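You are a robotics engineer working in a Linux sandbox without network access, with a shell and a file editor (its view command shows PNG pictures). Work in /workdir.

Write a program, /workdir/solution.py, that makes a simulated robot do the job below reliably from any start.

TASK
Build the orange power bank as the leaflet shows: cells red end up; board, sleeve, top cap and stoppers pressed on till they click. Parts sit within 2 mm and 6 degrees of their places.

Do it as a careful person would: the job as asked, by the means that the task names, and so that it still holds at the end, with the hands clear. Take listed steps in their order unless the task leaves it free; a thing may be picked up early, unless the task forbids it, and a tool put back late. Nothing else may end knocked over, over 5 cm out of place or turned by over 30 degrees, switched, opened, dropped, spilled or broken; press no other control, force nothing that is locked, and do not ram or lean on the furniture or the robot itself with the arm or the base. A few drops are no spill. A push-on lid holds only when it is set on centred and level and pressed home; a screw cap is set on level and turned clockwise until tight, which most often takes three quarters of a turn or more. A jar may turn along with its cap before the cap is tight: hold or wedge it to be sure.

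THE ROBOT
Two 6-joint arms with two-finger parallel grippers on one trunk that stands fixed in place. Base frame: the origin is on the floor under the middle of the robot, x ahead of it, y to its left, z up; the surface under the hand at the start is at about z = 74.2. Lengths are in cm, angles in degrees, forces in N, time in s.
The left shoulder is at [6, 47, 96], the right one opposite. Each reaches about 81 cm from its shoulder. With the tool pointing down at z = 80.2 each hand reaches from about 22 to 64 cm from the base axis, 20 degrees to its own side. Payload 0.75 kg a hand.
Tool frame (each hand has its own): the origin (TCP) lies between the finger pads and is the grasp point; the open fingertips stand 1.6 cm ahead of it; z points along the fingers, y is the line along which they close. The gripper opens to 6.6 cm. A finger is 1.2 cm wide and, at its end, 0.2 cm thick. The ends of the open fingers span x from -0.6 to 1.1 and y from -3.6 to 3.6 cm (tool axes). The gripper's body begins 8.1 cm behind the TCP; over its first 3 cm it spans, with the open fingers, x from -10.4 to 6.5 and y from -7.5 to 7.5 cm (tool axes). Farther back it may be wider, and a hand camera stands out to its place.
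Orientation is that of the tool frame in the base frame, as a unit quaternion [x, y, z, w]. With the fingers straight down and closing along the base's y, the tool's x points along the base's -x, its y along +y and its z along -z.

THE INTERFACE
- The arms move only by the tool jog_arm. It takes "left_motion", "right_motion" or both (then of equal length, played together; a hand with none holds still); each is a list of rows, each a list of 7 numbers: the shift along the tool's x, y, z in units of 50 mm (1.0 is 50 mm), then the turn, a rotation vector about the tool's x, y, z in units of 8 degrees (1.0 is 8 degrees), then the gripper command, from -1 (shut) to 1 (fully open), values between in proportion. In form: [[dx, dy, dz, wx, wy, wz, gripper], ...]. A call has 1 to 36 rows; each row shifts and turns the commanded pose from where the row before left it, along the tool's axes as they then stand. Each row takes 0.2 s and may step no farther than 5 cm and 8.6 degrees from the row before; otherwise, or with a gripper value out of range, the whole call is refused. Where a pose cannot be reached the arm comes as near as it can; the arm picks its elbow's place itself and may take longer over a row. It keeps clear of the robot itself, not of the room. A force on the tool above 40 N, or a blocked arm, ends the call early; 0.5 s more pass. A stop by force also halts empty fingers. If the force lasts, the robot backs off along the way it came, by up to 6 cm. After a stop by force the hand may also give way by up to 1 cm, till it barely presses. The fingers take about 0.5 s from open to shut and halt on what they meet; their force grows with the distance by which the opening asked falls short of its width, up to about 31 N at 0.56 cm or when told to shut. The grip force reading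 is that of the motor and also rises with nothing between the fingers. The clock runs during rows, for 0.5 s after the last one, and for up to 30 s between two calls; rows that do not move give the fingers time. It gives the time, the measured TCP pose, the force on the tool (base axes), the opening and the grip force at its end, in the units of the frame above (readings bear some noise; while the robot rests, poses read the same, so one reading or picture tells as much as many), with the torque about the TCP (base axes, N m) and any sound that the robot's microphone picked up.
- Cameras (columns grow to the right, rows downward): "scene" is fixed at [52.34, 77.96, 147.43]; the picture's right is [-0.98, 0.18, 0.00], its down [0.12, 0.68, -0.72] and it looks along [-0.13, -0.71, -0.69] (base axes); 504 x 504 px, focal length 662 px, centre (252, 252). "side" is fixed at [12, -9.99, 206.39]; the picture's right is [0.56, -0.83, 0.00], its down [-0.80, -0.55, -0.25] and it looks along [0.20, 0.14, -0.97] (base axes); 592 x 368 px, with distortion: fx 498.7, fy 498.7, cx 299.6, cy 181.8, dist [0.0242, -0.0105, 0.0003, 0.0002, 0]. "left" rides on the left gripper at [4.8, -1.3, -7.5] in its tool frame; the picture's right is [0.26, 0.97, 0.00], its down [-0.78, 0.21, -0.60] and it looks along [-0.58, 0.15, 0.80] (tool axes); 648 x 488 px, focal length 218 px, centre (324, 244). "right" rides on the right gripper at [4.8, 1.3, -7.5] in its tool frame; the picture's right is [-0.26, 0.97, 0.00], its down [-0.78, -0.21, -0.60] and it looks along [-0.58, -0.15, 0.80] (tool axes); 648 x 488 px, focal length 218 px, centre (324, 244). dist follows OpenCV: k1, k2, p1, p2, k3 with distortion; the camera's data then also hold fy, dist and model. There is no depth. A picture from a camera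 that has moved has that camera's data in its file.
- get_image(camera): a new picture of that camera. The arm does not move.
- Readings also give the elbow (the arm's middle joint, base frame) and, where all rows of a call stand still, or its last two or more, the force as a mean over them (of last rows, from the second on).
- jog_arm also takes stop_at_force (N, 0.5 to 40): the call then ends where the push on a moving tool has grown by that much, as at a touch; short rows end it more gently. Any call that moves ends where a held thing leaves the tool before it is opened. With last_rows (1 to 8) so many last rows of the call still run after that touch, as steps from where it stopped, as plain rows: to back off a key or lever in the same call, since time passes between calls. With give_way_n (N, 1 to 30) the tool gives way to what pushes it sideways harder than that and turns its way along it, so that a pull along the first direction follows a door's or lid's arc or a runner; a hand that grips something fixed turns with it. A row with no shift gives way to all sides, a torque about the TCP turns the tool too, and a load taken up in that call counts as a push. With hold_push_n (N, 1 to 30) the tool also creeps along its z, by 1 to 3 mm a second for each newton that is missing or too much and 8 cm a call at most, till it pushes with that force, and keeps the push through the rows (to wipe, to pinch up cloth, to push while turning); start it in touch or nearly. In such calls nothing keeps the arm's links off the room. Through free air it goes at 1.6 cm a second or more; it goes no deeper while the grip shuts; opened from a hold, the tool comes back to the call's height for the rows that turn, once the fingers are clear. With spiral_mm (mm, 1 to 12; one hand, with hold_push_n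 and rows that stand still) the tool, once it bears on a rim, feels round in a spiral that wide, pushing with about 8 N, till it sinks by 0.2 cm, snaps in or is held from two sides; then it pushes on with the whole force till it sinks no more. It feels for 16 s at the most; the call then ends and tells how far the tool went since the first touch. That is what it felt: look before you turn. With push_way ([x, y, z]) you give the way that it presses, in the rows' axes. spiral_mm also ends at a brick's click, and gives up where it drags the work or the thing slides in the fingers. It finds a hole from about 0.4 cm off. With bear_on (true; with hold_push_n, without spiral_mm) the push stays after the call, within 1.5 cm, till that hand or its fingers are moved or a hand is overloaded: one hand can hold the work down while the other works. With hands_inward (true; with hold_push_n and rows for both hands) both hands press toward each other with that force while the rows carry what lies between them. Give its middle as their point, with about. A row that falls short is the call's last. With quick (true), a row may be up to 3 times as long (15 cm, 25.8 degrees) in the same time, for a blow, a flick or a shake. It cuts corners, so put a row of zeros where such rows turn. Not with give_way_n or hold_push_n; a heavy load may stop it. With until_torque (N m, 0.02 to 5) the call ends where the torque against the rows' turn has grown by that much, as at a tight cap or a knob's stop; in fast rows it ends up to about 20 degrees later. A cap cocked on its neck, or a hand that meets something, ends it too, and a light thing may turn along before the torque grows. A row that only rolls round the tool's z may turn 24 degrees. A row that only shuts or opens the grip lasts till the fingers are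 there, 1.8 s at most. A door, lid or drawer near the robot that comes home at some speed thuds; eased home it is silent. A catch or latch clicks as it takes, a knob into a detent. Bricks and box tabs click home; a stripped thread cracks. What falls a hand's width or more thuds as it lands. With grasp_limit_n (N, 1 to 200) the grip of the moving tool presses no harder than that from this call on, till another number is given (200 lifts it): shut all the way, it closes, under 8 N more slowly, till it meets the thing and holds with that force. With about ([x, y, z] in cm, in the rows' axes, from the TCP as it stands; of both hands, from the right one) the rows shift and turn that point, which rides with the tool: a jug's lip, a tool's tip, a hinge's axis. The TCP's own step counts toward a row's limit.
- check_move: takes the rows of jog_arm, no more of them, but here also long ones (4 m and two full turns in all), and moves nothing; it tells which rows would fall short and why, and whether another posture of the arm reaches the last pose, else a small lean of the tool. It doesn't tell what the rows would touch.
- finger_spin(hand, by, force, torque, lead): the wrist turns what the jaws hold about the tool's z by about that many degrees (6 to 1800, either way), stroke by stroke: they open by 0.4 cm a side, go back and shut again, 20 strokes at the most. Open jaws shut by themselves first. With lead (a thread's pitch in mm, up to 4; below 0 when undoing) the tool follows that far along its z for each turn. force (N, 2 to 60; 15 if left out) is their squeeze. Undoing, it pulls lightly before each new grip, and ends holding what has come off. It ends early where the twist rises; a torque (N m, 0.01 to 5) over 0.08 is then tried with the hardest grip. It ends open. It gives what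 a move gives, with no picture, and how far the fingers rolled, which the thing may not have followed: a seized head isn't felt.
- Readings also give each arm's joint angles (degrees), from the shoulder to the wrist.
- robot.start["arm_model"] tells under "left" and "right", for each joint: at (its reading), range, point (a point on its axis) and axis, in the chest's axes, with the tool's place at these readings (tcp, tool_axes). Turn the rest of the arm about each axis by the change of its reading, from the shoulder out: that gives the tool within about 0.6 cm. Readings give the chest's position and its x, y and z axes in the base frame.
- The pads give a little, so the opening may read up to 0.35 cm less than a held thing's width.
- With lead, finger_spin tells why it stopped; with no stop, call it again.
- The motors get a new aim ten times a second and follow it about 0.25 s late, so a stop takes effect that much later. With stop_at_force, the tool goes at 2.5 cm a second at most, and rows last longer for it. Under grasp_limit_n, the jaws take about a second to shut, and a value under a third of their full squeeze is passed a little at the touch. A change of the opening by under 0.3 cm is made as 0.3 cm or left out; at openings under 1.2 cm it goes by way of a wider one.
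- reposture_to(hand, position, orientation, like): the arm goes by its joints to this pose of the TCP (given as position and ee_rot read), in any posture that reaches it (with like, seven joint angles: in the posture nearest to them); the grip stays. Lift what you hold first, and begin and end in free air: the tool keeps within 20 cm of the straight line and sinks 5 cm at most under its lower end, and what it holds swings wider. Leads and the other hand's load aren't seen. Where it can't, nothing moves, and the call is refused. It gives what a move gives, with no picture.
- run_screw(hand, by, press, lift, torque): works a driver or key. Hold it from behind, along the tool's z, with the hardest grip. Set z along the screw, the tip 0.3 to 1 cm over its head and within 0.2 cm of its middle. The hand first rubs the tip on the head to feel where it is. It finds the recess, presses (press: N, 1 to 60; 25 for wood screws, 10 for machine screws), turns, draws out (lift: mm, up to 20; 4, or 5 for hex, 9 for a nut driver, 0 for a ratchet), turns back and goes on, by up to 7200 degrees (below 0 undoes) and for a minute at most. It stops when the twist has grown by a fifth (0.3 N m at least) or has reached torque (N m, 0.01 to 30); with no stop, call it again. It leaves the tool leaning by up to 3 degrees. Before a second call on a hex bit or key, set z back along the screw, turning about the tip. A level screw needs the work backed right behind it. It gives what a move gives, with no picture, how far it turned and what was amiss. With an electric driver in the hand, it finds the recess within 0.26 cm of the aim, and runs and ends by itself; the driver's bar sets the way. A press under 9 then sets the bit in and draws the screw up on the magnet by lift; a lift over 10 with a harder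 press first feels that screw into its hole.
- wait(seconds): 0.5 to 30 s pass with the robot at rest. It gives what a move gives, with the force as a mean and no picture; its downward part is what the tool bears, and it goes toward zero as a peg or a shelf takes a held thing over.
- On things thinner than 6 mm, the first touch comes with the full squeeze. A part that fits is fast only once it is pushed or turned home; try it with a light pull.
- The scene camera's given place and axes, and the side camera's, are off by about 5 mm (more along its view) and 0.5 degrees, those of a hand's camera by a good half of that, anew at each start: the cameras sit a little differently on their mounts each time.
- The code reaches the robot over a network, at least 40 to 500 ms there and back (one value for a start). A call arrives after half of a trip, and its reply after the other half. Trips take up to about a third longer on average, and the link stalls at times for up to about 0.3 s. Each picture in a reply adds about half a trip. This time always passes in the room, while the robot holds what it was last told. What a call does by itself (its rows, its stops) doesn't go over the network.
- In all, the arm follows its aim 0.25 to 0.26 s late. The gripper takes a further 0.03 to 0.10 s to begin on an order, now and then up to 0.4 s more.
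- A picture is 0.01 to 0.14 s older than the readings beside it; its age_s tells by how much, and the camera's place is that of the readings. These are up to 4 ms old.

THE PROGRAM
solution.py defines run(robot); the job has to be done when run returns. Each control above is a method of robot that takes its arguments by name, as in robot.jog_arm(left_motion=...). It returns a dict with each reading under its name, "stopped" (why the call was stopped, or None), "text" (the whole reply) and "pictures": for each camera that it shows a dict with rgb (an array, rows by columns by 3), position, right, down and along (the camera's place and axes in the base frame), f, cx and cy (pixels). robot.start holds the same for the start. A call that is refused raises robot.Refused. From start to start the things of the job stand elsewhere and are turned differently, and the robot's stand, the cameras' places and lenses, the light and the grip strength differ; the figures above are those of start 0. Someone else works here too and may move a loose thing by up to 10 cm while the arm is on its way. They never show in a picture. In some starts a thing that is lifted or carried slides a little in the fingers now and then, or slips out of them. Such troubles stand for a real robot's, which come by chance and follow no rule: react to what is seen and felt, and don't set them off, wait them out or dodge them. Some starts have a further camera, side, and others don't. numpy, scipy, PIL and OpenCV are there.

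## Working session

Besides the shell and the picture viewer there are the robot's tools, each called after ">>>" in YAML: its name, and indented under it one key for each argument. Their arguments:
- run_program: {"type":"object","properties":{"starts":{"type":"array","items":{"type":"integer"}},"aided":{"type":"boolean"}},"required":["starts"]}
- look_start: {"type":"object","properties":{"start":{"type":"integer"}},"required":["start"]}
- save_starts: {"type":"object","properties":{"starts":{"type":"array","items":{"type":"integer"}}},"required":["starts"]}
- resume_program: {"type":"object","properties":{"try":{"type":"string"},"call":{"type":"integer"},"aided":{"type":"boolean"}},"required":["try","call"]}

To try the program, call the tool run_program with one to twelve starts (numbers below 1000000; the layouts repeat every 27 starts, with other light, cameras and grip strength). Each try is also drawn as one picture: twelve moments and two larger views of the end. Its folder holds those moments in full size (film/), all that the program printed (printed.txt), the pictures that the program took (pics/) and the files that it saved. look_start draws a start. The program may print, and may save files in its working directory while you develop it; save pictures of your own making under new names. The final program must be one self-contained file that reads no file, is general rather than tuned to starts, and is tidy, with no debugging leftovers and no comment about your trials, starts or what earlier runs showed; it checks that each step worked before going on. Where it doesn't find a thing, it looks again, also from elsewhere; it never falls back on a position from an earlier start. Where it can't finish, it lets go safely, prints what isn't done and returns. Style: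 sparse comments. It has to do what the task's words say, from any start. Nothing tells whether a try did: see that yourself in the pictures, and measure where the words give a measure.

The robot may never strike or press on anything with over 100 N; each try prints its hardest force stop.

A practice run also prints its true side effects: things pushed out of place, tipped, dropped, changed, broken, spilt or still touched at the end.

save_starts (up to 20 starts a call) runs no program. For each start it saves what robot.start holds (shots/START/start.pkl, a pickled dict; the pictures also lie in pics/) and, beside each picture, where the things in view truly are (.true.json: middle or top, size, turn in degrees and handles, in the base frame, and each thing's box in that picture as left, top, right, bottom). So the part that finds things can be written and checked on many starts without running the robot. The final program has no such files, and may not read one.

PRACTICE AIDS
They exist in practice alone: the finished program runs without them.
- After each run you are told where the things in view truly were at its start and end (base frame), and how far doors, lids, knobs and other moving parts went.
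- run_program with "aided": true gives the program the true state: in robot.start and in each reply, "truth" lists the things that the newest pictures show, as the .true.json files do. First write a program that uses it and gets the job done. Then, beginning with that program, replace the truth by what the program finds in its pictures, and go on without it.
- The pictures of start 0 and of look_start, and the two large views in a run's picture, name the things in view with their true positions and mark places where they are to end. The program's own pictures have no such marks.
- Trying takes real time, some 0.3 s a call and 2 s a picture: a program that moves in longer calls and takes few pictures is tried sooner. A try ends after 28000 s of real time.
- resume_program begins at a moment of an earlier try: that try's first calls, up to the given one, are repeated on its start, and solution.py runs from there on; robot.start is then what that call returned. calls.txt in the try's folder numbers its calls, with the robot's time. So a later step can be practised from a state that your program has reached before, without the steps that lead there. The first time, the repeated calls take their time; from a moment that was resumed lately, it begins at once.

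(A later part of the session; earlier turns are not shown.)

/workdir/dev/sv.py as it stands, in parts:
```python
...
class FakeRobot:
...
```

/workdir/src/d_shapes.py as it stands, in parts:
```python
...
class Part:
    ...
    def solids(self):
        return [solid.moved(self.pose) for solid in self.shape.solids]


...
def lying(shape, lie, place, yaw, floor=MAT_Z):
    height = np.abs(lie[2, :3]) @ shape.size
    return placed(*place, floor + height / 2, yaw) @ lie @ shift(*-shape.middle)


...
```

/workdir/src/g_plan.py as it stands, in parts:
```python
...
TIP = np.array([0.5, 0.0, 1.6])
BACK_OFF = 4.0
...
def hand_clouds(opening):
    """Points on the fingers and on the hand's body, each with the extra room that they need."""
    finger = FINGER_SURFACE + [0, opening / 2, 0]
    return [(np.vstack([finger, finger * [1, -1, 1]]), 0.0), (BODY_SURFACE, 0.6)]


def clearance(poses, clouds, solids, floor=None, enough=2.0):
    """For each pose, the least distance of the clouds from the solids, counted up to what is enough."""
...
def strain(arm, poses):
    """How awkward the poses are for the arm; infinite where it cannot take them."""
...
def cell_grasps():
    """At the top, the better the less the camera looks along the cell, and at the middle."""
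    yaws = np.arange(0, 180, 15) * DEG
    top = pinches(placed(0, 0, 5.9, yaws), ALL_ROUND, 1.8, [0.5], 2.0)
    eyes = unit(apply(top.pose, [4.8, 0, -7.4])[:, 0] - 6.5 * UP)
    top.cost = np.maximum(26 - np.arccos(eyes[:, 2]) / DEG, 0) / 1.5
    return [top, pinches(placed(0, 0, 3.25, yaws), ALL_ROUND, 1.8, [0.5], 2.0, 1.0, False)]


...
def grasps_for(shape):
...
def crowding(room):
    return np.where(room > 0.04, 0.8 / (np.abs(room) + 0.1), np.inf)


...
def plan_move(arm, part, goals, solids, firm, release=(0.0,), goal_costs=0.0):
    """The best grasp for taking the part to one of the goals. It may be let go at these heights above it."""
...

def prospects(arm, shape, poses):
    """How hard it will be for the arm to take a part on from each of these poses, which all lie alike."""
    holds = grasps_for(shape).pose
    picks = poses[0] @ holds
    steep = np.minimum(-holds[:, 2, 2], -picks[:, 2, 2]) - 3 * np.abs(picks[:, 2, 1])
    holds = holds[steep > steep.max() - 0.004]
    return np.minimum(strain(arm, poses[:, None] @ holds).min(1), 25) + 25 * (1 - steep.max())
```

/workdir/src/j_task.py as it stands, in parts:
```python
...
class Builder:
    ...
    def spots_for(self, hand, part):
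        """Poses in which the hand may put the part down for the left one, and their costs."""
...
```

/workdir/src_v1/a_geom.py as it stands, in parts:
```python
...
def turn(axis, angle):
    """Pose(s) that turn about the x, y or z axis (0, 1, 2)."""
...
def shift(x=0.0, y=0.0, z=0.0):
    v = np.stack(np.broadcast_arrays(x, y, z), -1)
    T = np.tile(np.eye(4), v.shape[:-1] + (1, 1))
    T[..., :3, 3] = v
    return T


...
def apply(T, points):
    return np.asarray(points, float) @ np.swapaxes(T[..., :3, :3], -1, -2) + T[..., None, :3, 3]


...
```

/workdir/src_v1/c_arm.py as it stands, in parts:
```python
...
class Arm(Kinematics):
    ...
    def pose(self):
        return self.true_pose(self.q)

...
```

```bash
        return [part for part in self.parts if part.shape is shape]

    def loose(self, shape):
        return [part for part in self.of(shape) if part.seat is None]

    def built(self):
        return [part for part in self.parts if part.seat is not None]

    def move_stack(self, pose):
        self.stack = placed(*pos(pose)[:2], MAT_Z, yaw_of(pose))
        for part in self.built():
            part.pose = self.stack @ part.seat

'''+s[b:]
a=s.index("    def hints(")
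s=s[:a]+'''    def stopper_hints(self, views, count):
        solids = solids_of(self.parts) + self.foams
        layer = chart(views, [corneredness(view, solids) for view in views], MAT_Z + 0.7, solids)
        places = [place for place, _ in peaks(cv2.GaussianBlur(layer, (0, 0), 2), 120, 1.5)
                  if self.in_bounds(place) and all(norm(place - other) > 1.5 for other in self.ruled_out)]
        places.sort(key=lambda place: place[1] < self.mat[1] - MAT_SIZE[1] / 2 - 1)
        return [stopper_poses(place) for place in places[:count]]

    def hints(self, shape, views, count, lies, floor=MAT_Z):
        """Places where a part of this shape may be, the likeliest first, each with poses to try there."""
        if shape is STOPPER:
            return self.stopper_hints(views, count)
        images = [tint(view, self.grey, shape.colour) if shape.colour else np.float32(view.rgb) for view in views]
        found = []
        for lie in lies:
            size = np.abs(lie[:3, :3]) @ shape.size
            layer = chart(views, images, floor + KIT[shape].plainest * size[2], solids_of(self.parts))
            for score, place, yaw in footprints(layer, *size[:2], count + 8):
                pose = lying(shape, lie, place, yaw, floor)
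                if shape is CELL:
                    poses = [pose, pose @ shift(z=6.5) @ turn(1, np.pi)]
                else:
                    poses = variants(shape, pose, (-4, 0, 4), (0, -9, 9, -18, 18) if shape is BOARD else (0,))
                if score > 0.15 and self.in_bounds(place):
                    found.append((score, poses))
        return [poses for _, poses in sorted(found, key=lambda entry: -entry[0])[:count]]

    def examine(self, shape, poses, views, within=0.75):
        """The best match for a part near one of the poses."""
        heights = (-0.1, 0.15, 0.45, 0.8) if self.levelled else span(1.2, 0.3)
        near = nearest_views(views, apply(poses[0], shape.middle)[0])
        shifts = grid(span(within, 0.15), span(within, 0.15), (-0.2, 0) if shape is STOPPER else heights)
        tilt = 0.1 if shape in (BOARD, STOPPER) else 0.04
        result = locate(shape, poses, shifts, 0.15, near, [0.3, 0.3, 0.15, tilt, tilt, 0.1], self.solids(),
                        tries=6 if shape is STOPPER else 3)
        note("     hint", shape.name, apply(result.pose, shape.middle)[0], result.pose[2, :3], "%.2f %d" % result[1:3])  #DBG
        if shape is SLEEVE and abs(result.pose[2, 1]) > 0.7:
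            return result._replace(pose=top_end_up(result.pose, near))
        return result if result.count > 40 else result._replace(support=0)

    def find(self, shape, views):
        """Adds the missing parts of this shape, as far as the pictures show them."""
        kind, results = KIT[shape], []
        wanted = kind.count - len(self.of(shape))
        for poses in self.hints(shape, views, wanted + 6, kind.lies) if wanted else []:
            results.append(self.examine(shape, poses, views))
            if sum(result.support > (0.72 if shape is STOPPER else 0.6) for result in results) >= wanted:
                break
        for result in sorted(results, key=lambda result: -result.support):
            part = Part(shape, result.pose)
            apart = all(solid.distance(pos(part.middle)) > 0.1 for solid in solids_of(self.parts))
            if apart and result.support > 0.45 and len(self.of(shape)) < kind.count:
                self.parts.append(part)

    def is_gone(self, shape, pose, views, *parts):
        near = nearest_views(views, apply(pose, shape.middle)[0])
        result = fit(shape, pose, near, [0.3, 0.3, 0.05, 0.01, 0.01, 0.05], self.solids(*parts), 0.3)
        note("     there?", shape.name, pos(pose), "%.2f %d" % result[1:3])  #DBG
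        return result.count > 40 and result.support < 0.42

    def find_stack(self, views):
        built = self.built()
        top = max((part for part in built if part.shape in (CARRIER, FRAME, SLEEVE, CAP)), key=lambda p: p.seat[2, 3])
        self.parts = [part for part in self.parts if part not in built]
        results = [self.examine(merged(built), [pose @ turn(2, a) @ inv(top.seat) for pose in poses for a in (0, np.pi)], views)
                   for poses in self.hints(top.shape, views, 4, [UPRIGHT], MAT_Z + top.seat[2, 3])]
        self.parts += built
        best = max(results, key=merit, default=None)
        if best and best.support > 0.45:
            self.move_stack(best.pose)

    def update(self, views, held=None):
        """Drops the parts that are no longer where they were, and looks for all that is missing."""
        built = self.built()
        self.parts = [part for part in self.parts if part is held or part in built
                      or not self.is_gone(part.shape, part.pose, views, part)]
        if built and self.is_gone(merged(built), self.stack, views, *built):
            self.find_stack(views)
        for shape in KIT:
            if shape is STOPPER and len(views) == len(SURVEY):
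                self.find_foams(views)
            self.find(shape, views)

    def inspect(self, stopper, views):
        """Judges a stopper anew by close pictures: so small a thing is easily mistaken from afar."""
        place = pos(stopper.middle)[:2]
        self.parts.remove(stopper)
        result = self.examine(STOPPER, stopper_poses(place), views, 1.5)
        for view in views: show(view, STOPPER, result, self.solids(), "inspect%d" % id(view), stopper.pose)  #DBG
        if result.support > 0.55:
            stopper.pose, stopper.checked = result.pose, True
            self.parts.append(stopper)
        else:
            self.ruled_out.append(place)
'''
s=s.replace('''# Per shape: how many there are, how they may lie, and at what share of their height they show best.
KIT = {SLEEVE: (1, [ON_FACE, UPRIGHT, ON_END], 1.0), CELL: (6, [UPRIGHT, ON_FACE], 0.55),
       CARRIER: (1, [UPRIGHT], 1.0), CAP: (1, [UPRIGHT], 1.0), FRAME: (1, [UPRIGHT], 0.7),
       BOARD: (1, [UPRIGHT], 0.3), STOPPER: (2, [UPRIGHT, ON_END, ON_HEAD], 0.6)}''','''# How many there are of a shape, how they may lie, and at what share of their height they show best.
Kind = collections.namedtuple("Kind", "count lies plainest")
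KIT = {SLEEVE: Kind(1, [ON_FACE, UPRIGHT, ON_END], 1.0), CELL: Kind(6, [UPRIGHT, ON_FACE], 0.55),
       CARRIER: Kind(1, [UPRIGHT], 1.0), CAP: Kind(1, [UPRIGHT], 1.0), FRAME: Kind(1, [UPRIGHT], 0.7),
       BOARD: Kind(1, [UPRIGHT], 0.3), STOPPER: Kind(2, [UPRIGHT, ON_END, ON_HEAD], 0.6)}''')
s=s.replace('''def top_end_up(''','''def stopper_poses(place):
    return [lying(STOPPER, lie, place, yaw * DEG) for lie in KIT[STOPPER].lies
            for yaw in range(0, 360 if lie is ON_END else 180, 12)]


def top_end_up(''')
s=s.replace('''    def in_bounds(self, place):''','''    def free_spots(self, part, shoulders):
        """Places on the mat to put a part, within easy reach of these shoulders, and what speaks against each."""
        places = self.mat + grid(span(15, 1.5), span(22.5, 1.5))
        points = np.c_[places, np.full(len(places), MAT_Z + 0.5)]
        room = np.min([solid.distance(points) for solid in self.solids(part)]
                      + [*(MAT_SIZE / 2 + 1.5 - np.abs(places - self.mat)).T], 0)
        room -= norm(part.shape.size if part.shape is SLEEVE or part.pose[2, 2] < 0.7 else part.shape.size[:2]) / 2
        costs = np.where(room > 1, 4 / np.abs(room), np.inf) + norm(places - pos(part.pose)[:2]) / 30
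        for shoulder in shoulders:
            costs += np.maximum(np.abs(norm(places - shoulder[:2]) - 41) - 7, 0) / 3
        if self.built():
            costs += np.maximum(15 - norm(places - pos(self.stack)[:2]), 0) / 2
        chosen = []
        for k in np.argsort(costs):
            if len(chosen) < 6 and np.isfinite(costs[k]) and all(norm(places[k] - places[j]) > 4 for j in chosen):
                chosen.append(k)
        return places[chosen], costs[chosen]

    def in_bounds(self, place):''')
open('src/i_table.py','w').write(s)
EOF
cat > src/j_task.py <<'EOF'
from i_table import *  #DEV


# ---------------------------------------------------------------- the job

# Per step: the part, its seat on the carrier, how far above the seat it first has to fit,
# how far above it clears the stack, and whether it clicks.
Step = collections.namedtuple("Step", "name shape seat entry above clicks")
STEPS = ([Step("carrier", CARRIER, np.eye(4), 0, 0, False)]
         + [Step(f"cell {k + 1}", CELL, shift(*HOLES[hole], 0.48), 1.92, 1.92, False)
            for k, hole in enumerate((1, 0, 2, 4, 3, 5))]
         + [Step("contact frame", FRAME, shift(z=6.5), 0.5, 0.5, False),
            Step("board", BOARD, shift(z=7.5), 0.25, 0.25, True),
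            Step("sleeve", SLEEVE, shift(z=0.5), 6.85, 8.7, True),
            Step("top cap", CAP, shift(z=8.7), 0.45, 0.45, True)]
         + [Step(f"stopper {k + 1}", STOPPER, shift(*port, 9.2), 0.5, 0.5, True) for k, port in enumerate(PORTS)])
# What each part is lined up with.
GUIDES = {CELL: (CARRIER, CELL), FRAME: (CARRIER, CELL), BOARD: (FRAME,), SLEEVE: (FRAME, BOARD),
          CAP: (SLEEVE,), STOPPER: (CAP, SLEEVE)}
# How the fingertips push on each part: their opening, the height of the face, and their yaws.
PUSHES = {CELL: (0, 6.5, range(0, 360, 45)), FRAME: (2.2, 0.8, (0, 180)), BOARD: (2.2, 0.16, (0, 180)),
          SLEEVE: (5.9, 8.7, (35, 145, 215, 325)), CAP: (3.0, 1.0, (0, 180)), STOPPER: (0, 1.2, (90, 270))}


def seats_of(step):
    """The seat, turned in all the ways in which the part looks the same."""
    return step.seat @ turn(2, np.arange(0, 360, 15 if step.shape is CELL else 180) * DEG)


class Builder:
    def __init__(self, robot):
        self.table = Table()
        self.left, self.right = (Hand(robot, side, self.table) for side in ("left", "right"))
        self.hand = self.right
        self.first_views = []
        self.right_ready = False

    def use(self, hand):
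        if hand is not self.hand:
            self.hand.park()
            self.hand = hand
        return hand

    def prepare(self):
        """Calibrates the left arm and finds the parts."""
        table, hand = self.table, self.use(self.left)
        for lift in (0, 4, 8):
            views = hand.survey(lift * DEG)
            self.first_views += views
            try:
                calibrate(hand, self.first_views)
            except Failed:
                continue
            table.parts = []
            table.find_room(views)
            for shape in (SLEEVE, CELL, CARRIER, CAP):
                table.find(shape, views)
            if len(table.parts) >= 5:
                recalibrate(hand, self.first_views, table.parts)
                table.levelled = True
                return table.update(views)
        raise Failed("the parts were not found")

    def fetch(self, shape):
        """The loose parts of this shape. Where there are none, it looks for them again."""
        table = self.table
        for lift in (6, 9, 12, None):
            for _ in range(3 * (shape is STOPPER)):
                if table.loose(shape) and not any(part.checked for part in table.loose(shape)):
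                    part = table.loose(shape)[0]
                    table.inspect(part, self.use(self.left).look_round(pos(part.middle), 4.0, 4))
            parts = [part for part in table.loose(shape) if part.checked or shape is not STOPPER]
            if parts:
                return parts
            if lift:
                table.update(self.use(self.left).survey(lift * DEG))
        raise Failed(f"no {shape.name} is to be found")

    def plan_install(self, step, part, pose):
        return plan_move(self.left, Part(part.shape, pose), self.table.stack @ seats_of(step), self.table.solids(part),
                         True, {CELL: (0, 0.6, 1.25), STOPPER: (0, 0.15)}.get(step.shape, (0,)))

    def spots_for(self, hand, part):
        """Poses in which the hand may put the part down for the left one, and their costs."""
        places, costs = self.table.free_spots(part, [self.left.shoulder] + [hand.shoulder] * (hand is self.right))
        if not len(places):
            raise Failed("there is no room on the mat")
        index, yaw = grid(range(len(places)), range(0, 360, 15)).T
        lies = [lie @ turn(2, a) for lie in KIT[part.shape].lies for a in (0, np.pi)[:1 + (abs(lie[2, 2]) < 0.5)]]
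        goals = [lying(part.shape, lie, places[index].T, yaw * DEG) for lie in lies]
        return (np.concatenate(goals),
                np.concatenate([costs[index] + prospects(self.left, part.shape, poses) for poses in goals]))

    def plan_restage(self, part):
        """The best way to bring a part into easy reach, or to stand it up: the hand, and its plan."""
        best = self.left, Plan(np.inf, None, None)
        for hand, extra in ((self.left, 0), (self.right, 4)):
            if best[1].cost > extra + 4:
                goals, costs = self.spots_for(hand, part)
                plan = plan_move(hand, part, goals, self.table.solids(part), False, goal_costs=costs + extra)
                if plan.cost < best[1].cost:
                    best = hand, plan._replace(goal=goals[plan.goal])
        return best

    def restage(self, part, hand, plan):
        note("== restage", part.shape.name, hand.side, "%.1f" % plan.cost, pos(part.pose), "->", pos(plan.goal), plan.goal[2, :3], "lean %.0f skew %.0f" % (np.arccos(-(part.pose @ plan.grasp.pose)[2, 2]) / DEG, plan.grasp.skew / DEG))  #DBG
        self.use(hand)
        if hand is self.right and not self.right_ready:
            calibrate(hand, hand.survey(6 * DEG), self.first_views)
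            note("   right", hand.cal_info[:2], hand.errors / ERROR_SPREAD)  #DBG
            self.right_ready = True
        else:
            hand.pick(part, plan.grasp)
            hand.put_down(plan.goal)

    def guides(self, step):
        return [part for part in self.table.built() if part.shape in GUIDES[step.shape]]

    def see_stack(self, parts, view):
        """Follows the stack where it has slid to, by some of its parts. Tells whether it was seen."""
        shape, pose, others = merged(parts), self.table.stack, self.table.solids(*parts)
        spread = [0.5, 0.5, 0.015, 0.001, 0.001, 0.1]
        result = fit(shape, pose, [view], spread, others, 0.45)
        if result.support < 0.55:
            shifts = grid(span(0.9, 0.1), span(0.9, 0.1), [0])
            result = max(result, locate(shape, variants(shape, pose, span(9, 3)), shifts, 0.1, [view], spread, others),
                         key=merit)
        show(view, shape, result, others, "stack", pose)  #DBG
        if result.support < 0.42 or result.count < 25:
            return False
        self.table.move_stack(result.pose)
        return True

    def lookout(self, step, over):
        """A pose near the one over the seat from which the stack is seen past the held part."""
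        hand, shape = self.left, merged(self.guides(step))
        back = -unit(over[:3, 0] * [1, 1, 0])
        offsets = np.array([back * far + UP * high for far in (0, 2, 4, 6) for high in (0, 2.0)])
        poses = shift(*offsets.T) @ over
        costs = strain(hand, poses) / 20 + norm(offsets) / 25
        costs[clearance(poses, hand.clouds(), self.table.solids(hand.held), MAT_Z) < 0.7] += 10
        others = self.table.solids(hand.held, *self.guides(step))
        for k in np.flatnonzero(np.isfinite(costs)):
            held = [solid.moved(poses[k] @ hand.hold) for solid in hand.held.shape.solids]
            points = edges_in_sight(shape, self.table.stack, hand.view.moved_to(poses[k]), others + held)[0]
            costs[k] -= np.log(len(points) + 10)
        return poses[costs.argmin()]

    def enter(self, step, seat):
        """Lines the held part up over its seat and starts it in. Tells whether it sank."""
        hand = self.left
        hand.travel(self.lookout(step, raised(self.table.stack @ seat, step.above + 1.3) @ inv(hand.hold)))
        if not hand.see_held():
            raise Failed(f"the {step.shape.name} is not seen in the fingers")
        if not self.see_stack(self.guides(step), hand.view):
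            raise Failed("the stack is not where it was")
        goal, point = self.table.stack @ seat, pos(hand.hold)
        hand.travel(raised(goal, step.above + 1.5) @ inv(hand.hold), margin=0.5)
        for _ in range(3):
            miss = hand.close_in(raised(goal, step.entry + 0.2) @ inv(hand.hold), point, -UP, 0.09)
            if norm(miss[:2]) < 0.12:
                break
        note("  above", miss)  #DBG
        depth = min(step.entry + 0.1, 0.5)
        miss = hand.nudge(point, pos(raised(goal, step.entry - depth)), learn=0)
        note("  enter", miss, hand.force)  #DBG
        return miss[2] < 0.5 * depth or step.entry < 0.3

    def lower(self, step, seat):
        """Takes the part down to its seat, or as far as the fingers have room."""
        hand = self.left
        depths = np.arange(0.15, pos(hand.pose @ hand.hold)[2] - pos(self.table.stack @ seat)[2] + 0.15, 0.15)
        if step.shape is CELL and len(depths):
            room = clearance(raised(hand.pose, -depths), hand_clouds(hand.opening + 0.5), self.table.solids(hand.held))
            depths = depths[np.minimum.accumulate(room) > 0.08]
        if len(depths):
            hand.sink(depths[-1])
        note("  lower", pos(inv(self.table.stack @ seat) @ hand.pose @ hand.hold), hand.force, hand.stopped)  #DBG

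    def offset(self, step, part):
        """The seat that is turned most like the part, and the part's shift and turn from it."""
        seats = seats_of(step)
        gaps = gap(self.table.stack @ seats, part.pose)
        k = norm(gaps[:, 3:]).argmin()
        return seats[k], gaps[k]

    def is_started(self, step, part):
        """Whether the part is in its seat, if not yet home."""
        off = self.offset(step, part)[1]
        return part.clicked or (norm(off[:2]) < 0.6 and -0.4 < off[2] < max(step.entry - 0.3, 0.36)
                                and norm(off[3:5]) < 10 * DEG and abs(off[5]) < 10 * DEG)

    def install(self, step, part, plan):
        hand, seat = self.use(self.left), seats_of(step)[plan.goal]
        note("==", step.name, "%.1f" % plan.cost, pos(part.pose), "lean %.0f" % (np.arccos(-plan.grasp.pose[2, 2]) / DEG), plan.grasp.width, plan.grasp.cost)  #DBG
        hand.pick(part, plan.grasp)
        clicks = hand.clicks
        for _ in range(5):
            if self.enter(step, seat):
                self.lower(step, seat)
                hand.see_held()
                note("  seen", self.offset(step, part)[1] / np.r_[1, 1, 1, DEG, DEG, DEG])  #DBG
                if hand.clicks > clicks or self.is_started(step, part):
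                    break
            hand.line(raised(hand.pose, pos(self.table.stack @ seat)[2] + step.entry + 1 - pos(hand.pose @ hand.hold)[2]))
        else:
            raise Failed(f"the {step.shape.name} does not go in")
        if step.clicks:
            part.clicked = hand.press(pos(hand.hold), lambda: hand.clicks > clicks, 28)
        hand.release(0.6 if step.shape is CELL else 1.2)
        self.see_placed(step, part)

    def see_placed(self, step, part):
        """Finds how the part sits in its seat, once the fingers are off it."""
        view, others = self.left.look(), self.table.solids(part)
        if step.shape is CELL:
            self.see_stack(self.guides(step), view)
        pose = self.table.stack @ self.offset(step, part)[0]
        side, tilt = (0.04, 0.01) if step.shape is CELL else (0.3, 0.002 if part.clicked else 0.04)
        heights = [0] if part.clicked else np.arange(0, step.entry + 0.3, 0.1)
        result = locate(step.shape, [pose], grid(span(2 * side, 0.1), span(2 * side, 0.1), heights), 0.1, [view],
                        [side, side, 0.02 if part.clicked else 0.3, tilt, tilt, 0.1], others)
        show(view, part.shape, result, others, "placed", pose)  #DBG
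        if result.support < 0.45 and not part.clicked:
            raise Failed(f"the {step.shape.name} is not seen in its seat")
        part.pose = result.pose if result.support >= 0.45 else pose

    def push(self, step, part, force):
        """Pushes the part home with the fingertips."""
        hand, (opening, face, yaws) = self.use(self.left), PUSHES[step.shape]
        poses = placed(*apply(part.pose, face * UP)[0], yaw_of(part.pose) + np.array(yaws) * DEG) @ DOWN @ shift(*-TIP)
        goal = poses[(strain(hand, poses) + norm(gap(hand.pose, poses)[:, 3:]) / 5).argmin()]
        home, clicks = pos(self.table.stack @ step.seat)[2] + face, hand.clicks
        hand.set_grip(opening)
        hand.travel(raised(goal, 2.2), margin=0.5)
        hand.close_in(raised(goal, 0.4), TIP, -UP)
        hand.sink(hand.place_of(TIP)[2] - home + 0.1)
        hand.press(TIP, lambda: hand.clicks > clicks, force)
        note("  pushed", hand.place_of(TIP)[2] - home, hand.force, hand.clicks - clicks)  #DBG
        part.clicked = step.clicks and hand.clicks > clicks
        hand.line(raised(hand.pose, 2))
        hand.grip = WIDE
        hand.line(raised(hand.pose, 1.5))
        self.see_placed(step, part)

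    def finish(self, step, part):
        """Gets a part that is in its seat home."""
        for force in (28, 35) if step.clicks else (16, 28):
            if part.clicked or not step.clicks and self.offset(step, part)[1][2] < 0.15:
                break
            self.push(step, part, force)
        seat, off = self.offset(step, part)
        if not part.clicked and (off[2] > (0.1 if step.clicks else 0.25) or not self.is_started(step, part)):
            return False
        part.seat = seat
        self.table.move_stack(self.table.stack if step.shape in (CELL, STOPPER) else part.pose @ inv(seat))
        return True

    def set_carrier(self):
        """The carrier stays where it is unless the left hand cannot work there with ease."""
        carrier = self.fetch(CARRIER)[0]
        if not 28 < norm((pos(carrier.pose) - self.left.shoulder)[:2]) < 53:
            hand, plan = self.plan_restage(carrier)
            if plan.grasp is not None:
                self.restage(carrier, hand, plan)
                return False
        carrier.seat = np.eye(4)
        self.table.move_stack(carrier.pose)
        return True

    def advance(self, step):
        """Takes the step one move further. Tells whether it is done."""
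        if step.shape is CARRIER:
            return self.set_carrier()
        parts = self.fetch(step.shape)
        if any(self.is_started(step, part) and self.finish(step, part) for part in parts):
            return True
        plans = [(self.plan_install(step, part, part.pose), part) for part in parts]
        for direct, part in sorted(plans, key=lambda entry: entry[0].cost):
            if direct.cost > 8:
                hand, plan = self.plan_restage(part)
                if plan.grasp is not None and (direct.grasp is None or
                                               plan.cost + self.plan_install(step, part, plan.goal).cost < direct.cost):
                    self.restage(part, hand, plan)
                    return False
            if direct.grasp is not None:
                self.install(step, part, direct)
                return False
        raise Failed(f"the {step.shape.name} cannot be reached")

    def recover(self, step):
        """Looks at what has happened round the hand, and puts down what it still holds."""
        hand, table = self.hand, self.table
        place = np.r_[hand.place_of(TIP)[:2], MAT_Z + 1]
        if hand.held and not hand.see_held() and (not hand.pinching() or hand.grasp.width < 0.5 and not hand.grasp.skew):
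            hand.held = None
        hand.line(raised(hand.pose, 2.5))
        if not hand.held:
            hand.set_grip(WIDE)
        for part in table.loose(STOPPER):
            part.checked = False
        table.update(hand.look_round(place, 13, 4), hand.held)
        if hand.held:
            self.put_away(hand)

    def put_away(self, hand):
        goals, costs = self.spots_for(hand, hand.held)
        poses = goals @ inv(hand.hold)
        costs += strain(hand, poses)
        costs[clearance(poses, hand_clouds(hand.opening + 1.8), self.table.solids(hand.held), MAT_Z - 0.5) < 0.1] += 100
        hand.put_down(goals[costs.argmin()])

    def do(self, step):
        trouble, troubled = "it did not go home", False
        for _ in range(14):
            try:
                if troubled:
                    self.recover(step)
                troubled = False
                if self.advance(step):
                    return
            except Failed as failure:
                trouble, troubled = failure, True
                note("!! ", step.name, failure)  #DBG
        raise Failed(trouble)

    def clear_away(self):
        for action in ([self.put_away] if self.hand.held else []) + [Hand.park]:
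            try:
                action(self.hand)
            except Failed as failure:
                print(f"While clearing the hand: {failure}.")


def run(robot):
    builder, done = Builder(robot), 0
    try:
        builder.prepare()
        for step in STEPS:
            builder.do(step)
            done += 1
            checkpoint(builder, done)  #DBG
        print("The power bank is built.")
    except Failed as failure:
        print(f"Stopped: {failure}. Not done: {', '.join(step.name for step in STEPS[done:])}.")
    builder.clear_away()
def checkpoint(builder, done): pass  #DBG
EOF
cat > dev/plan_test.py <<'EOF'
from sv import *
from t4 import truth_parts
from j_task import *
import j_task
j_task.note=lambda *a:0
start=pickle.load(open('/workdir/dev/sv_27.pkl','rb'))['start']
TR=pickle.load(open('/workdir/dev/truth.pkl','rb'))
def fix(p,k):
    if p.shape is STOPPER and p.pose[2,2]<.5: p.pose=lying(STOPPER,ON_END,pos(p.middle)[:2],yaw_of(p.pose)+np.pi/2+k*np.pi,pos(p.middle)[2]-.5)
for n in list(map(int,sys.argv[1:])):
  for flip in (0,1):
    B=Builder(FakeRobot(start));tb=B.table;tb.parts=truth_parts(n);t0=time.time()
    if flip:
        for p in tb.parts:
            if p.shape in(SLEEVE,CELL) and p.pose[2,2]<.5: p.pose=p.pose@shift(z=p.shape.size[2])@turn(1,np.pi)
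    for p in tb.parts: fix(p,flip);p.checked=True
    m=np.array([pos(p.middle)[:2] for p in tb.parts]);tb.mat=np.array([np.clip((m[:,0].min()+m[:,0].max())/2,36,46),18.])
    lf=[t for t in TR[n%27] if t['name']=='leaflet']
    tb.room=ROBOT+[prism(4,54,0,28,at=(2,0)).moved(shift(max(tb.mat[0]+21.5,m[:,0].max()+5),18,MAT_Z)@turn(1,LEAFLET_LEAN))]
    log=[]
    def restage(part,hand,plan):
        log.append('%s:%s%.0f/l%.0f/s%.0f%s'%(part.shape.name[:3],hand.side[0].upper(),plan.cost,np.arccos(-(part.pose@plan.grasp.pose)[2,2])/DEG,plan.grasp.skew/DEG,'' if plan.goal[2,2]>.7 else '~'));part.pose=plan.goal
    def install(step,part,plan):
        log.append('%s%.0f/%.0f'%(step.shape.name[:2],plan.cost,np.arccos(-plan.grasp.pose[2,2])/DEG));part.pose=tb.stack@seats_of(step)[plan.goal];part.clicked=step.clicks
    B.restage,B.install=restage,install
    try:
        for step in STEPS:
            for _ in range(6):
                if B.advance(step): break
            else: raise Failed('loop '+step.name)
    except Failed as e: log.append('FAILED '+str(e))
    print(n,flip,'%.0fs'%(time.time()-t0),' '.join(log),flush=True)
EOF
(timeout 500 python3 dev/plan_test.py 0 2 4 > v/a.txt 2>&1 & timeout 500 python3 dev/plan_test.py 6 7 22 > v/b.txt 2>&1; wait); cat v/a.txt v/b.txt | cut -c1-300
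```

```text
0 0 55s car:L4/l0/s0 ce1/0 ce1/0 ce2/0 ce2/6 ce4/12 ce4/6 fra:R12/l18/s0 fr3/6 bo2/0 sle:L19/l32/s0~ sle:L17/l32/s0~ sle:L17/l32/s0~ sle:L17/l32/s0~ sle:L17/l32/s0~ sle:L17/l32/s0~ FAILED loop sleeve
0 1 47s car:L4/l0/s0 ce1/0 ce1/0 ce2/0 ce2/6 ce4/12 ce4/6 fra:R12/l18/s0 fr3/6 bo2/0 sle:L11/l38/s0 sl4/0 ca6/0 st4/0 st6/12
2 0 32s ce1/0 ce2/6 ce2/0 ce2/12 ce5/12 ce10/48 fr3/6 boa:L19/l24/s-30 bo2/0 sle:L12/l45/s0 sl4/0 ca6/0 st3/0 st6/12
2 1 42s ce1/0 ce2/6 ce2/0 ce2/12 ce5/12 ce10/48 fr3/6 boa:L19/l24/s-30 bo2/0 sle:L19/l32/s0~ sle:L18/l32/s0~ sle:L18/l32/s0~ sle:L18/l32/s0~ sle:L18/l32/s0~ sle:L18/l32/s0~ FAILED loop sleeve
4 0 55s car:R13/l18/s0 ce1/0 ce2/6 ce1/0 ce2/6 ce4/6 ce4/12 fr4/6 bo3/0 sle:L26/l32/s-10~ sle:L10/l45/s0 sl4/0 ca7/0 st5/6 sto:L10/l30/s0 st3/0
4 1 56s car:R13/l18/s0 ce1/0 ce2/6 ce1/0 ce2/6 ce4/6 ce4/12 fr4/6 bo3/0 sle:L26/l32/s-10~ sle:L10/l45/s0 sl4/0 ca7/0 st5/6 sto:L10/l30/s0 st3/0
6 0 39s ce1/0 ce2/0 ce2/0 ce2/6 ce5/18 ce12/60 fr4/6 bo6/18 sle:L30/l45/s-10~ sle:L18/l32/s0~ sle:L18/l32/s0~ sle:L18/l32/s0~ sle:L18/l32/s0~ sle:L18/l32/s0~ FAILED loop sleeve
6 1 29s ce1/0 ce2/0 ce2/0 ce2/6 ce5/18 ce15/72 fr4/6 bo6/18 sle:R23/l45/s0 sl4/6 ca6/0 st3/0 sto:L15/l24/s-20 st3/0
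7 0 58s ce1/0 ce2/6 ce2/0 ce2/0 ce5/6 ce5/12 fr3/0 bo2/0 sle:L11/l45/s0 sl4/0 ca6/0 st4/0 sto:L22/l30/s0~ st16/48
7 1 61s ce1/0 ce2/6 ce2/0 ce2/0 ce5/6 ce5/12 fr3/0 bo2/0 sle:L18/l32/s0~ sle:L10/l45/s0 sl4/0 ca6/0 st4/0 sto:L22/l30/s0~ sto:L12/l0/s0~ st16/48
22 0 51s car:L2/l6/s0 ce1/0 ce2/6 ce1/0 ce2/6 ce4/6 ce5/12 fra:R31/l36/s30 fr3/0 bo3/6 sle:L20/l32/s0~ sle:L11/l38/s0 sl4/0 ca6/0 sto:L6/l24/s0 st3/0 st11/30
22 1 50s car:L2/l6/s0 ce1/0 ce2/6 ce1/0 ce2/6 ce4/6 ce5/12 fra:R31/l36/s30 fr3/0 bo3/6 sle:L13/l32/s0 sl4/0 ca6/0 sto:L6/l24/s0 st3/0 st11/30
```

```bash
cd /workdir; cat > dev/p2.py <<'EOF'
import sys;sys.argv=sys.argv[:1]
from plan_test import *
import g_plan
B=Builder(FakeRobot(start));tb=B.table;tb.mat=np.array([41,18.]);tb.room=list(ROBOT);L=B.left
for flip in (0,np.pi):
 for yaw in range(0,360,30):
  p=Part(SLEEVE,lying(SLEEVE,ON_FACE@turn(2,flip),(38,20),yaw*DEG));tb.parts=[p]
  goals,costs=B.spots_for(L,p);up=goals[:,2,2]>.7
  t=time.time();a=plan_move(L,p,goals[up],tb.solids(p),False,goal_costs=costs[up]);t=time.time()-t
  print(yaw,p.pose[:3,2],'%.1f'%a.cost,'%.1fs'%t,prospects(L,SLEEVE,p.pose[None]),a.grasp is not None and (apply(a.grasp.pose,TIP)[0],(p.pose@a.grasp.pose)[:3,2],a.grasp.skew))
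EOF
python3 dev/p2.py 2>&1 | cut -c1-200
```

```text
0 [ 0. -1.  0.] 10.7 0.3s [11.25] (array([-3.61, -1.62,  7.43]), array([-0.  ,  0.62, -0.79]), np.float64(0.0))
30 [ 0.5  -0.87  0.  ] 11.5 0.1s [32.32] (array([-3.61, -1.67,  7.49]), array([-0.26,  0.46, -0.85]), np.float64(0.0))
60 [ 0.87 -0.5   0.  ] 11.7 0.1s [32.32] (array([ 3.61, -1.67,  7.49]), array([-0.46,  0.26, -0.85]), np.float64(0.0))
90 [ 1. -0.  0.] 11.1 0.2s [11.54] (array([ 3.61, -1.62,  7.43]), array([-0.62, -0.  , -0.79]), np.float64(0.0))
120 [0.87 0.5  0.  ] 10.3 0.2s [10.68] (array([ 3.61, -1.62,  7.43]), array([-0.53, -0.31, -0.79]), np.float64(0.0))
150 [0.5  0.87 0.  ] 10.1 0.3s [10.59] (array([-3.61, -0.93,  7.44]), array([-0.35, -0.61, -0.71]), np.float64(0.0))
180 [0. 1. 0.] 10.1 0.2s [10.57] (array([-3.61, -0.93,  7.44]), array([-0.  , -0.71, -0.71]), np.float64(0.0))
210 [-0.5   0.87  0.  ] 13.1 0.1s [32.32] (array([-3.61, -1.72,  7.57]), array([ 0.26, -0.46, -0.85]), np.float64(0.0))
240 [-0.87  0.5   0.  ] inf 0.3s [32.32] False
270 [-1.  0.  0.] 10.0 0.2s [10.58] (array([ 3.61, -0.93,  7.44]), array([ 0.71, -0.  , -0.71]), np.float64(0.0))
300 [-0.87 -0.5   0.  ] 10.0 0.3s [10.59] (array([ 3.61, -0.93,  7.44]), array([ 0.61,  0.35, -0.71]), np.float64(0.0))
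330 [-0.5  -0.87  0.  ] 10.0 0.2s [10.59] (array([-3.61, -0.93,  7.44]), array([ 0.35,  0.61, -0.71]), np.float64(0.0))
0 [ 0. -1.  0.] 10.7 0.2s [11.25] (array([3.61, 1.62, 7.43]), array([-0.  ,  0.62, -0.79]), np.float64(0.0))
30 [ 0.5  -0.87  0.  ] 11.5 0.1s [32.32] (array([3.61, 1.67, 7.49]), array([-0.26,  0.46, -0.85]), np.float64(0.0))
60 [ 0.87 -0.5   0.  ] 11.7 0.1s [32.32] (array([-3.61,  1.67,  7.49]), array([-0.46,  0.26, -0.85]), np.float64(0.0))
90 [ 1. -0.  0.] 11.1 0.2s [11.54] (array([-3.61,  1.62,  7.43]), array([-0.62, -0.  , -0.79]), np.float64(0.0))
120 [0.87 0.5  0.  ] 10.3 0.2s [10.68] (array([-3.61,  1.62,  7.43]), array([-0.53, -0.31, -0.79]), np.float64(0.0))
150 [0.5  0.87 0.  ] 10.1 0.2s [10.59] (array([3.61, 0.93, 7.44]), array([-0.35, -0.61, -0.71]), np.float64(0.0))
180 [0. 1. 0.] 10.1 0.2s [10.57] (array([3.61, 0.93, 7.44]), array([ 0.  , -0.71, -0.71]), np.float64(0.0))
210 [-0.5   0.87  0.  ] 13.1 0.1s [32.32] (array([3.61, 1.72, 7.57]), array([ 0.26, -0.46, -0.85]), np.float64(0.0))
240 [-0.87  0.5   0.  ] inf 0.3s [32.32] False
270 [-1.  0.  0.] 10.0 0.2s [10.58] (array([-3.61,  0.93,  7.44]), array([ 0.71, -0.  , -0.71]), np.float64(0.0))
300 [-0.87 -0.5   0.  ] 10.0 0.3s [10.59] (array([-3.61,  0.93,  7.44]), array([ 0.61,  0.35, -0.71]), np.float64(0.0))
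330 [-0.5  -0.87  0.  ] 10.0 0.2s [10.59] (array([3.61, 0.93, 7.44]), array([ 0.35,  0.61, -0.71]), np.float64(0.0))
```

```bash
cd /workdir; python3 - <<'EOF'
s=open('src/g_plan.py').read()
a=s.index("def prospects(")
s=s[:a]+'''def prospects(arm, shape, poses, solids):
    """How hard it will be for the arm to take a part on from each of these poses, which all lie alike."""
    grasps = grasps_for(shape)
    picks = poses[0] @ grasps.pose
    steep = np.minimum(-grasps.pose[:, 2, 2], -picks[:, 2, 2]) - 3 * np.abs(picks[:, 2, 1])
    grasps = grasps[steep > steep.max() - 0.004]
    costs = strain(arm, poses[:, None] @ grasps.pose) + grasps.cost / 20
    picks = poses @ grasps.pose[costs.argmin(1)]
    room = np.minimum(*(clearance(picks @ shift(z=-back), hand_clouds(WIDE), solids) for back in (0, BACK_OFF)))
    return np.minimum(costs.min(1) + crowding(room - 0.5), 25) + 35 * (1 - steep.max())
'''
s=s.replace('''    top.cost = np.maximum(26 - np.arccos(eyes[:, 2]) / DEG, 0) / 1.5
''','''    top.cost = np.maximum(26 - np.arccos(eyes[:, 2]) / DEG, 0) / 1.5
    top.firm = top.pose[:, 2, 2] < -0.75
''')
open('src/g_plan.py','w').write(s)
s=open('src/j_task.py').read()
s=s.replace('''        return (np.concatenate(goals),
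                np.concatenate([costs[index] + prospects(self.left, part.shape, poses) for poses in goals]))''','''        costs = [costs[index] + prospects(self.left, part.shape, poses, self.table.solids(part)) for poses in goals]
        return np.concatenate(goals), np.concatenate(costs)''')
open('src/j_task.py','w').write(s)
EOF
(timeout 570 python3 dev/plan_test.py 0 2 4 21 9 > v/a.txt 2>&1 & timeout 570 python3 dev/plan_test.py 6 7 22 12 17 > v/b.txt 2>&1; wait); cat v/a.txt v/b.txt | cut -c1-300
```

```text
0 0 50s car:L4/l0/s0 ce1/0 ce1/0 ce2/0 ce2/6 ce4/12 ce4/6 fra:R13/l18/s0 fr3/6 bo2/0 sle:L23/l32/s0~ sle:L11/l45/s0 sl4/0 ca6/0 st4/0 st6/12
0 1 48s car:L4/l0/s0 ce1/0 ce1/0 ce2/0 ce2/6 ce4/12 ce4/6 fra:R13/l18/s0 fr3/6 bo2/0 sle:L12/l38/s0 sl4/0 ca6/0 st4/0 st6/12
2 0 30s ce1/0 ce2/6 ce2/0 ce2/12 ce5/12 cel:L10/l42/s0 ce4/12 fr3/6 boa:L19/l24/s-30 bo2/0 sle:L13/l45/s0 sl4/0 ca6/0 st3/0 st6/12
2 1 41s ce1/0 ce2/6 ce2/0 ce2/12 ce5/12 cel:L9/l42/s0 ce4/12 fr3/6 boa:L19/l24/s-30 bo2/0 sle:L23/l32/s0~ sle:L22/l32/s0~ sle:L22/l32/s0~ sle:L22/l32/s0~ sle:L22/l32/s0~ sle:L22/l32/s0~ FAILED loop sleeve
4 0 55s car:R13/l18/s0 ce1/0 ce2/6 ce1/0 ce2/6 ce4/6 ce4/12 fr4/6 bo3/0 sle:L30/l32/s-10~ sle:L11/l45/s0 sl4/0 ca7/0 st5/6 sto:L11/l30/s0 st3/0
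4 1 56s car:R13/l18/s0 ce1/0 ce2/6 ce1/0 ce2/6 ce4/6 ce4/12 fr4/6 bo3/0 sle:L29/l32/s-10~ sle:L11/l45/s0 sl4/0 ca7/0 st5/6 sto:L11/l30/s0 st3/0
21 0 57s car:L3/l6/s0 ce1/0 ce2/6 ce1/0 ce2/6 ce5/6 ce7/24 fr4/6 boa:L7/l24/s0 bo2/0 sle:L12/l45/s0 sl4/0 ca6/0 st4/6 sto:R45/l42/s20~ sto:L17/l0/s0~ sto:L16/l0/s0~ sto:L16/l0/s0~ sto:L16/l0/s0~ sto:L16/l0/s0~ FAILED loop stopper 2
21 1 56s car:L3/l6/s0 ce1/0 ce2/6 ce1/0 ce2/6 ce5/6 ce7/24 fr4/6 boa:L7/l24/s0 bo2/0 sle:L24/l32/s0~ sle:L11/l38/s0 sl4/0 ca6/0 st4/6 sto:R47/l42/s-30~ sto:L17/l0/s0~ sto:L16/l0/s0~ sto:L16/l0/s0~ sto:L16/l0/s0~ sto:L16/l0/s0~ FAILED loop stopper 2
9 0 58s ce1/0 ce1/0 ce2/6 ce2/6 ce4/12 ce4/0 fra:L13/l24/s-10 fr3/0 boa:R13/l24/s0 bo2/0 sle:L22/l32/s0~ sle:L11/l45/s0 sl4/0 ca7/0 st4/0 st5/6
9 1 56s ce1/0 ce1/0 ce2/6 ce2/6 ce4/12 ce4/0 fra:L13/l24/s-10 fr3/0 boa:R13/l24/s0 bo2/0 sle:L12/l45/s0 sl4/0 ca7/0 st4/0 st5/6
6 0 35s ce1/0 ce2/0 ce2/0 ce2/6 ce5/18 cel:L11/l30/s0 ce4/12 fr4/6 bo6/18 sle:L36/l45/s-10~ sle:L13/l38/s0 sl4/0 ca6/0 st3/0 sto:L16/l24/s-20 st3/0
6 1 34s ce1/0 ce2/0 ce2/0 ce2/6 ce5/18 cel:L18/l0/s0~ cel:L9/l42/s0 ce4/12 fr4/6 bo6/18 sle:R24/l45/s0 sl4/6 ca6/0 st3/0 sto:L16/l24/s-20 st3/0
7 0 59s ce1/0 ce2/6 ce2/0 ce2/0 ce5/6 ce5/12 fr3/0 bo2/0 sle:L12/l45/s0 sl4/0 ca6/0 st4/0 sto:L26/l30/s0~ st16/48
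7 1 63s ce1/0 ce2/6 ce2/0 ce2/0 ce5/6 ce5/12 fr3/0 bo2/0 sle:L22/l32/s0~ sle:L11/l45/s0 sl4/0 ca6/0 st4/0 sto:L26/l30/s0~ sto:L16/l0/s0~ st16/48
22 0 50s car:L3/l6/s0 ce1/0 ce2/6 ce1/0 ce2/6 ce4/6 ce5/12 fra:R31/l36/s30 fr3/6 bo3/6 sle:L24/l32/s0~ sle:L11/l45/s0 sl4/0 ca6/0 sto:L6/l24/s0 st3/0 st11/30
22 1 49s car:L3/l6/s0 ce1/0 ce2/6 ce1/0 ce2/6 ce4/6 ce5/12 fra:R31/l36/s30 fr3/6 bo3/6 sle:L14/l32/s0 sl4/0 ca6/0 sto:L6/l24/s0 st3/0 st11/30
12 0 39s car:L3/l6/s0 ce1/0 ce2/6 ce1/0 ce2/6 ce4/0 ce6/18 fra:L15/l18/s20 fr3/0 bo2/0 sle:L12/l38/s0 sl4/0 ca6/0 st4/6 st4/6
12 1 39s car:L3/l6/s0 ce1/0 ce2/6 ce1/0 ce2/6 ce4/0 ce6/18 fra:L15/l18/s20 fr3/0 bo2/0 sle:L22/l32/s0~ sle:L13/l32/s0 sl4/0 ca6/0 st4/6 st4/6
17 0 38s car:L5/l12/s0 ce1/0 ce1/0 ce2/0 ce2/6 ce4/12 cel:L11/l42/s0 ce4/12 fr4/6 bo2/0 sle:L11/l45/s0 sl4/0 ca7/0 st3/0 st4/0
17 1 39s car:L5/l12/s0 ce1/0 ce1/0 ce2/0 ce2/6 ce4/12 cel:L11/l42/s0 ce4/12 fr4/6 bo2/0 sle:R21/l38/s0 sl4/0 ca7/0 st3/0 st4/0
```

```bash
cd /workdir; sed -i 's/35 \* (1 - steep.max())/70 * (1 - steep.max())/' src/g_plan.py; (timeout 570 python3 dev/plan_test.py 2 1 3 5 8 > v/a.txt 2>&1 & timeout 570 python3 dev/plan_test.py 21 7 10 11 13 > v/b.txt 2>&1; wait); cat v/a.txt v/b.txt | cut -c1-300
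```

```text
2 0 32s ce1/0 ce2/6 ce2/0 ce2/12 ce5/12 cel:L10/l42/s0 ce4/12 fr3/6 boa:L19/l24/s-30 bo2/0 sle:L13/l45/s0 sl4/0 ca6/0 st3/0 st6/12
2 1 43s ce1/0 ce2/6 ce2/0 ce2/12 ce5/12 cel:L9/l42/s0 ce4/12 fr3/6 boa:L19/l24/s-30 bo2/0 sle:L33/l32/s0~ sle:L32/l32/s0~ sle:L32/l32/s0~ sle:L32/l32/s0~ sle:L32/l32/s0~ sle:L32/l32/s0~ FAILED loop sleeve
1 0 47s ce1/0 ce1/0 ce2/6 ce2/0 ce4/12 ce5/12 fr5/18 bo3/6 sle:L42/l32/s20~ sle:L11/l45/s0 sl4/0 ca6/0 st3/0 st7/18
1 1 48s ce1/0 ce1/0 ce2/6 ce2/0 ce4/12 ce5/12 fr5/18 bo3/6 sle:L44/l32/s20~ sle:L11/l38/s0 sl4/0 ca6/0 st3/0 st7/18
3 0 44s ce1/0 ce1/0 ce2/6 ce2/6 ce4/12 ce5/18 fr3/6 bo2/0 sle:R25/l32/s0 sl4/0 ca6/0 st3/0 st4/0
3 1 46s ce1/0 ce1/0 ce2/6 ce2/6 ce4/12 ce5/18 fr3/6 bo2/0 sle:L46/l32/s-30~ sle:L12/l38/s0 sl4/0 ca6/0 st3/0 st4/0
5 0 37s car:R26/l36/s-20 ce1/0 ce1/0 ce2/6 ce2/6 ce4/12 ce8/30 fr3/6 bo4/0 sle:L40/l32/s-10~ sle:L11/l45/s0 sl4/0 ca6/0 st3/0 st6/12
5 1 37s car:R26/l36/s-20 ce1/0 ce1/0 ce2/6 ce2/6 ce4/12 ce8/30 fr3/6 bo4/0 sle:L40/l32/s-10~ sle:L11/l45/s0 sl4/0 ca6/0 st3/0 st6/12
8 0 44s car:L3/l6/s0 ce1/0 ce2/6 ce1/0 ce2/0 ce4/12 ce5/12 fr3/0 bo3/0 sle:R23/l32/s0 sl4/0 ca6/0 st3/0 sto:L12/l30/s10 st3/0
8 1 45s car:L3/l6/s0 ce1/0 ce2/6 ce1/0 ce2/0 ce4/12 ce5/12 fr3/0 bo3/0 sle:R44/l32/s0~ sle:L13/l32/s0 sl4/0 ca6/0 st3/0 sto:L12/l30/s10 st3/0
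21 0 70s car:L3/l6/s0 ce1/0 ce2/6 ce1/0 ce2/6 ce5/6 ce7/24 fr4/6 boa:L7/l24/s0 bo2/0 sle:L12/l45/s0 sl4/0 ca6/0 st4/6 sto:R57/l42/s20~ sto:L29/l0/s0~ sto:L28/l0/s0~ sto:L28/l0/s0~ sto:L28/l0/s0~ sto:L28/l0/s0~ FAILED loop stopper 2
21 1 67s car:L3/l6/s0 ce1/0 ce2/6 ce1/0 ce2/6 ce5/6 ce7/24 fr4/6 boa:L7/l24/s0 bo2/0 sle:L34/l32/s0~ sle:L11/l38/s0 sl4/0 ca6/0 st4/6 sto:R59/l42/s-30~ sto:L29/l0/s0~ sto:L28/l0/s0~ sto:L28/l0/s0~ sto:L28/l0/s0~ sto:L28/l0/s0~ FAILED loop stopper 2
7 0 62s ce1/0 ce2/6 ce2/0 ce2/0 ce5/6 ce5/12 fr3/0 bo2/0 sle:L12/l45/s0 sl4/0 ca6/0 st4/0 sto:L37/l30/s0~ st16/48
7 1 71s ce1/0 ce2/6 ce2/0 ce2/0 ce5/6 ce5/12 fr3/0 bo2/0 sle:L32/l32/s0~ sle:L11/l45/s0 sl4/0 ca6/0 st4/0 sto:L37/l30/s0~ sto:L28/l0/s0~ st16/48
10 0 41s car:L4/l0/s0 ce1/0 ce2/0 ce1/0 ce2/6 ce4/6 ce5/18 fr3/6 bo2/0 sle:L12/l52/s0 sl4/0 ca6/0 st3/0 st5/12
10 1 43s car:L4/l0/s0 ce1/0 ce2/0 ce1/0 ce2/6 ce4/6 ce5/18 fr3/6 bo2/0 sle:L33/l32/s0~ sle:L11/l45/s0 sl4/0 ca6/0 st3/0 st5/12
11 0 40s car:L3/l6/s0 ce1/0 ce2/6 ce1/0 ce2/6 ce4/12 ce5/12 fr3/0 bo2/0 sle:R22/l45/s0 sl4/6 ca5/0 st3/0 st3/0
11 1 38s car:L3/l6/s0 ce1/0 ce2/6 ce1/0 ce2/6 ce4/12 ce5/12 fr3/0 bo2/0 sle:L14/l45/s0 sl4/0 ca5/0 st3/0 st3/0
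13 0 56s car:L3/l6/s0 ce1/0 ce2/6 ce1/0 ce2/6 ce4/12 ce4/12 fr4/6 bo3/6 sle:L33/l32/s0~ sle:L11/l45/s0 sl4/0 ca7/0 st5/12 st6/6
13 1 56s car:L3/l6/s0 ce1/0 ce2/6 ce1/0 ce2/6 ce4/12 ce4/12 fr4/6 bo3/6 sle:L13/l32/s0 sl4/0 ca7/0 st5/12 st6/6
```

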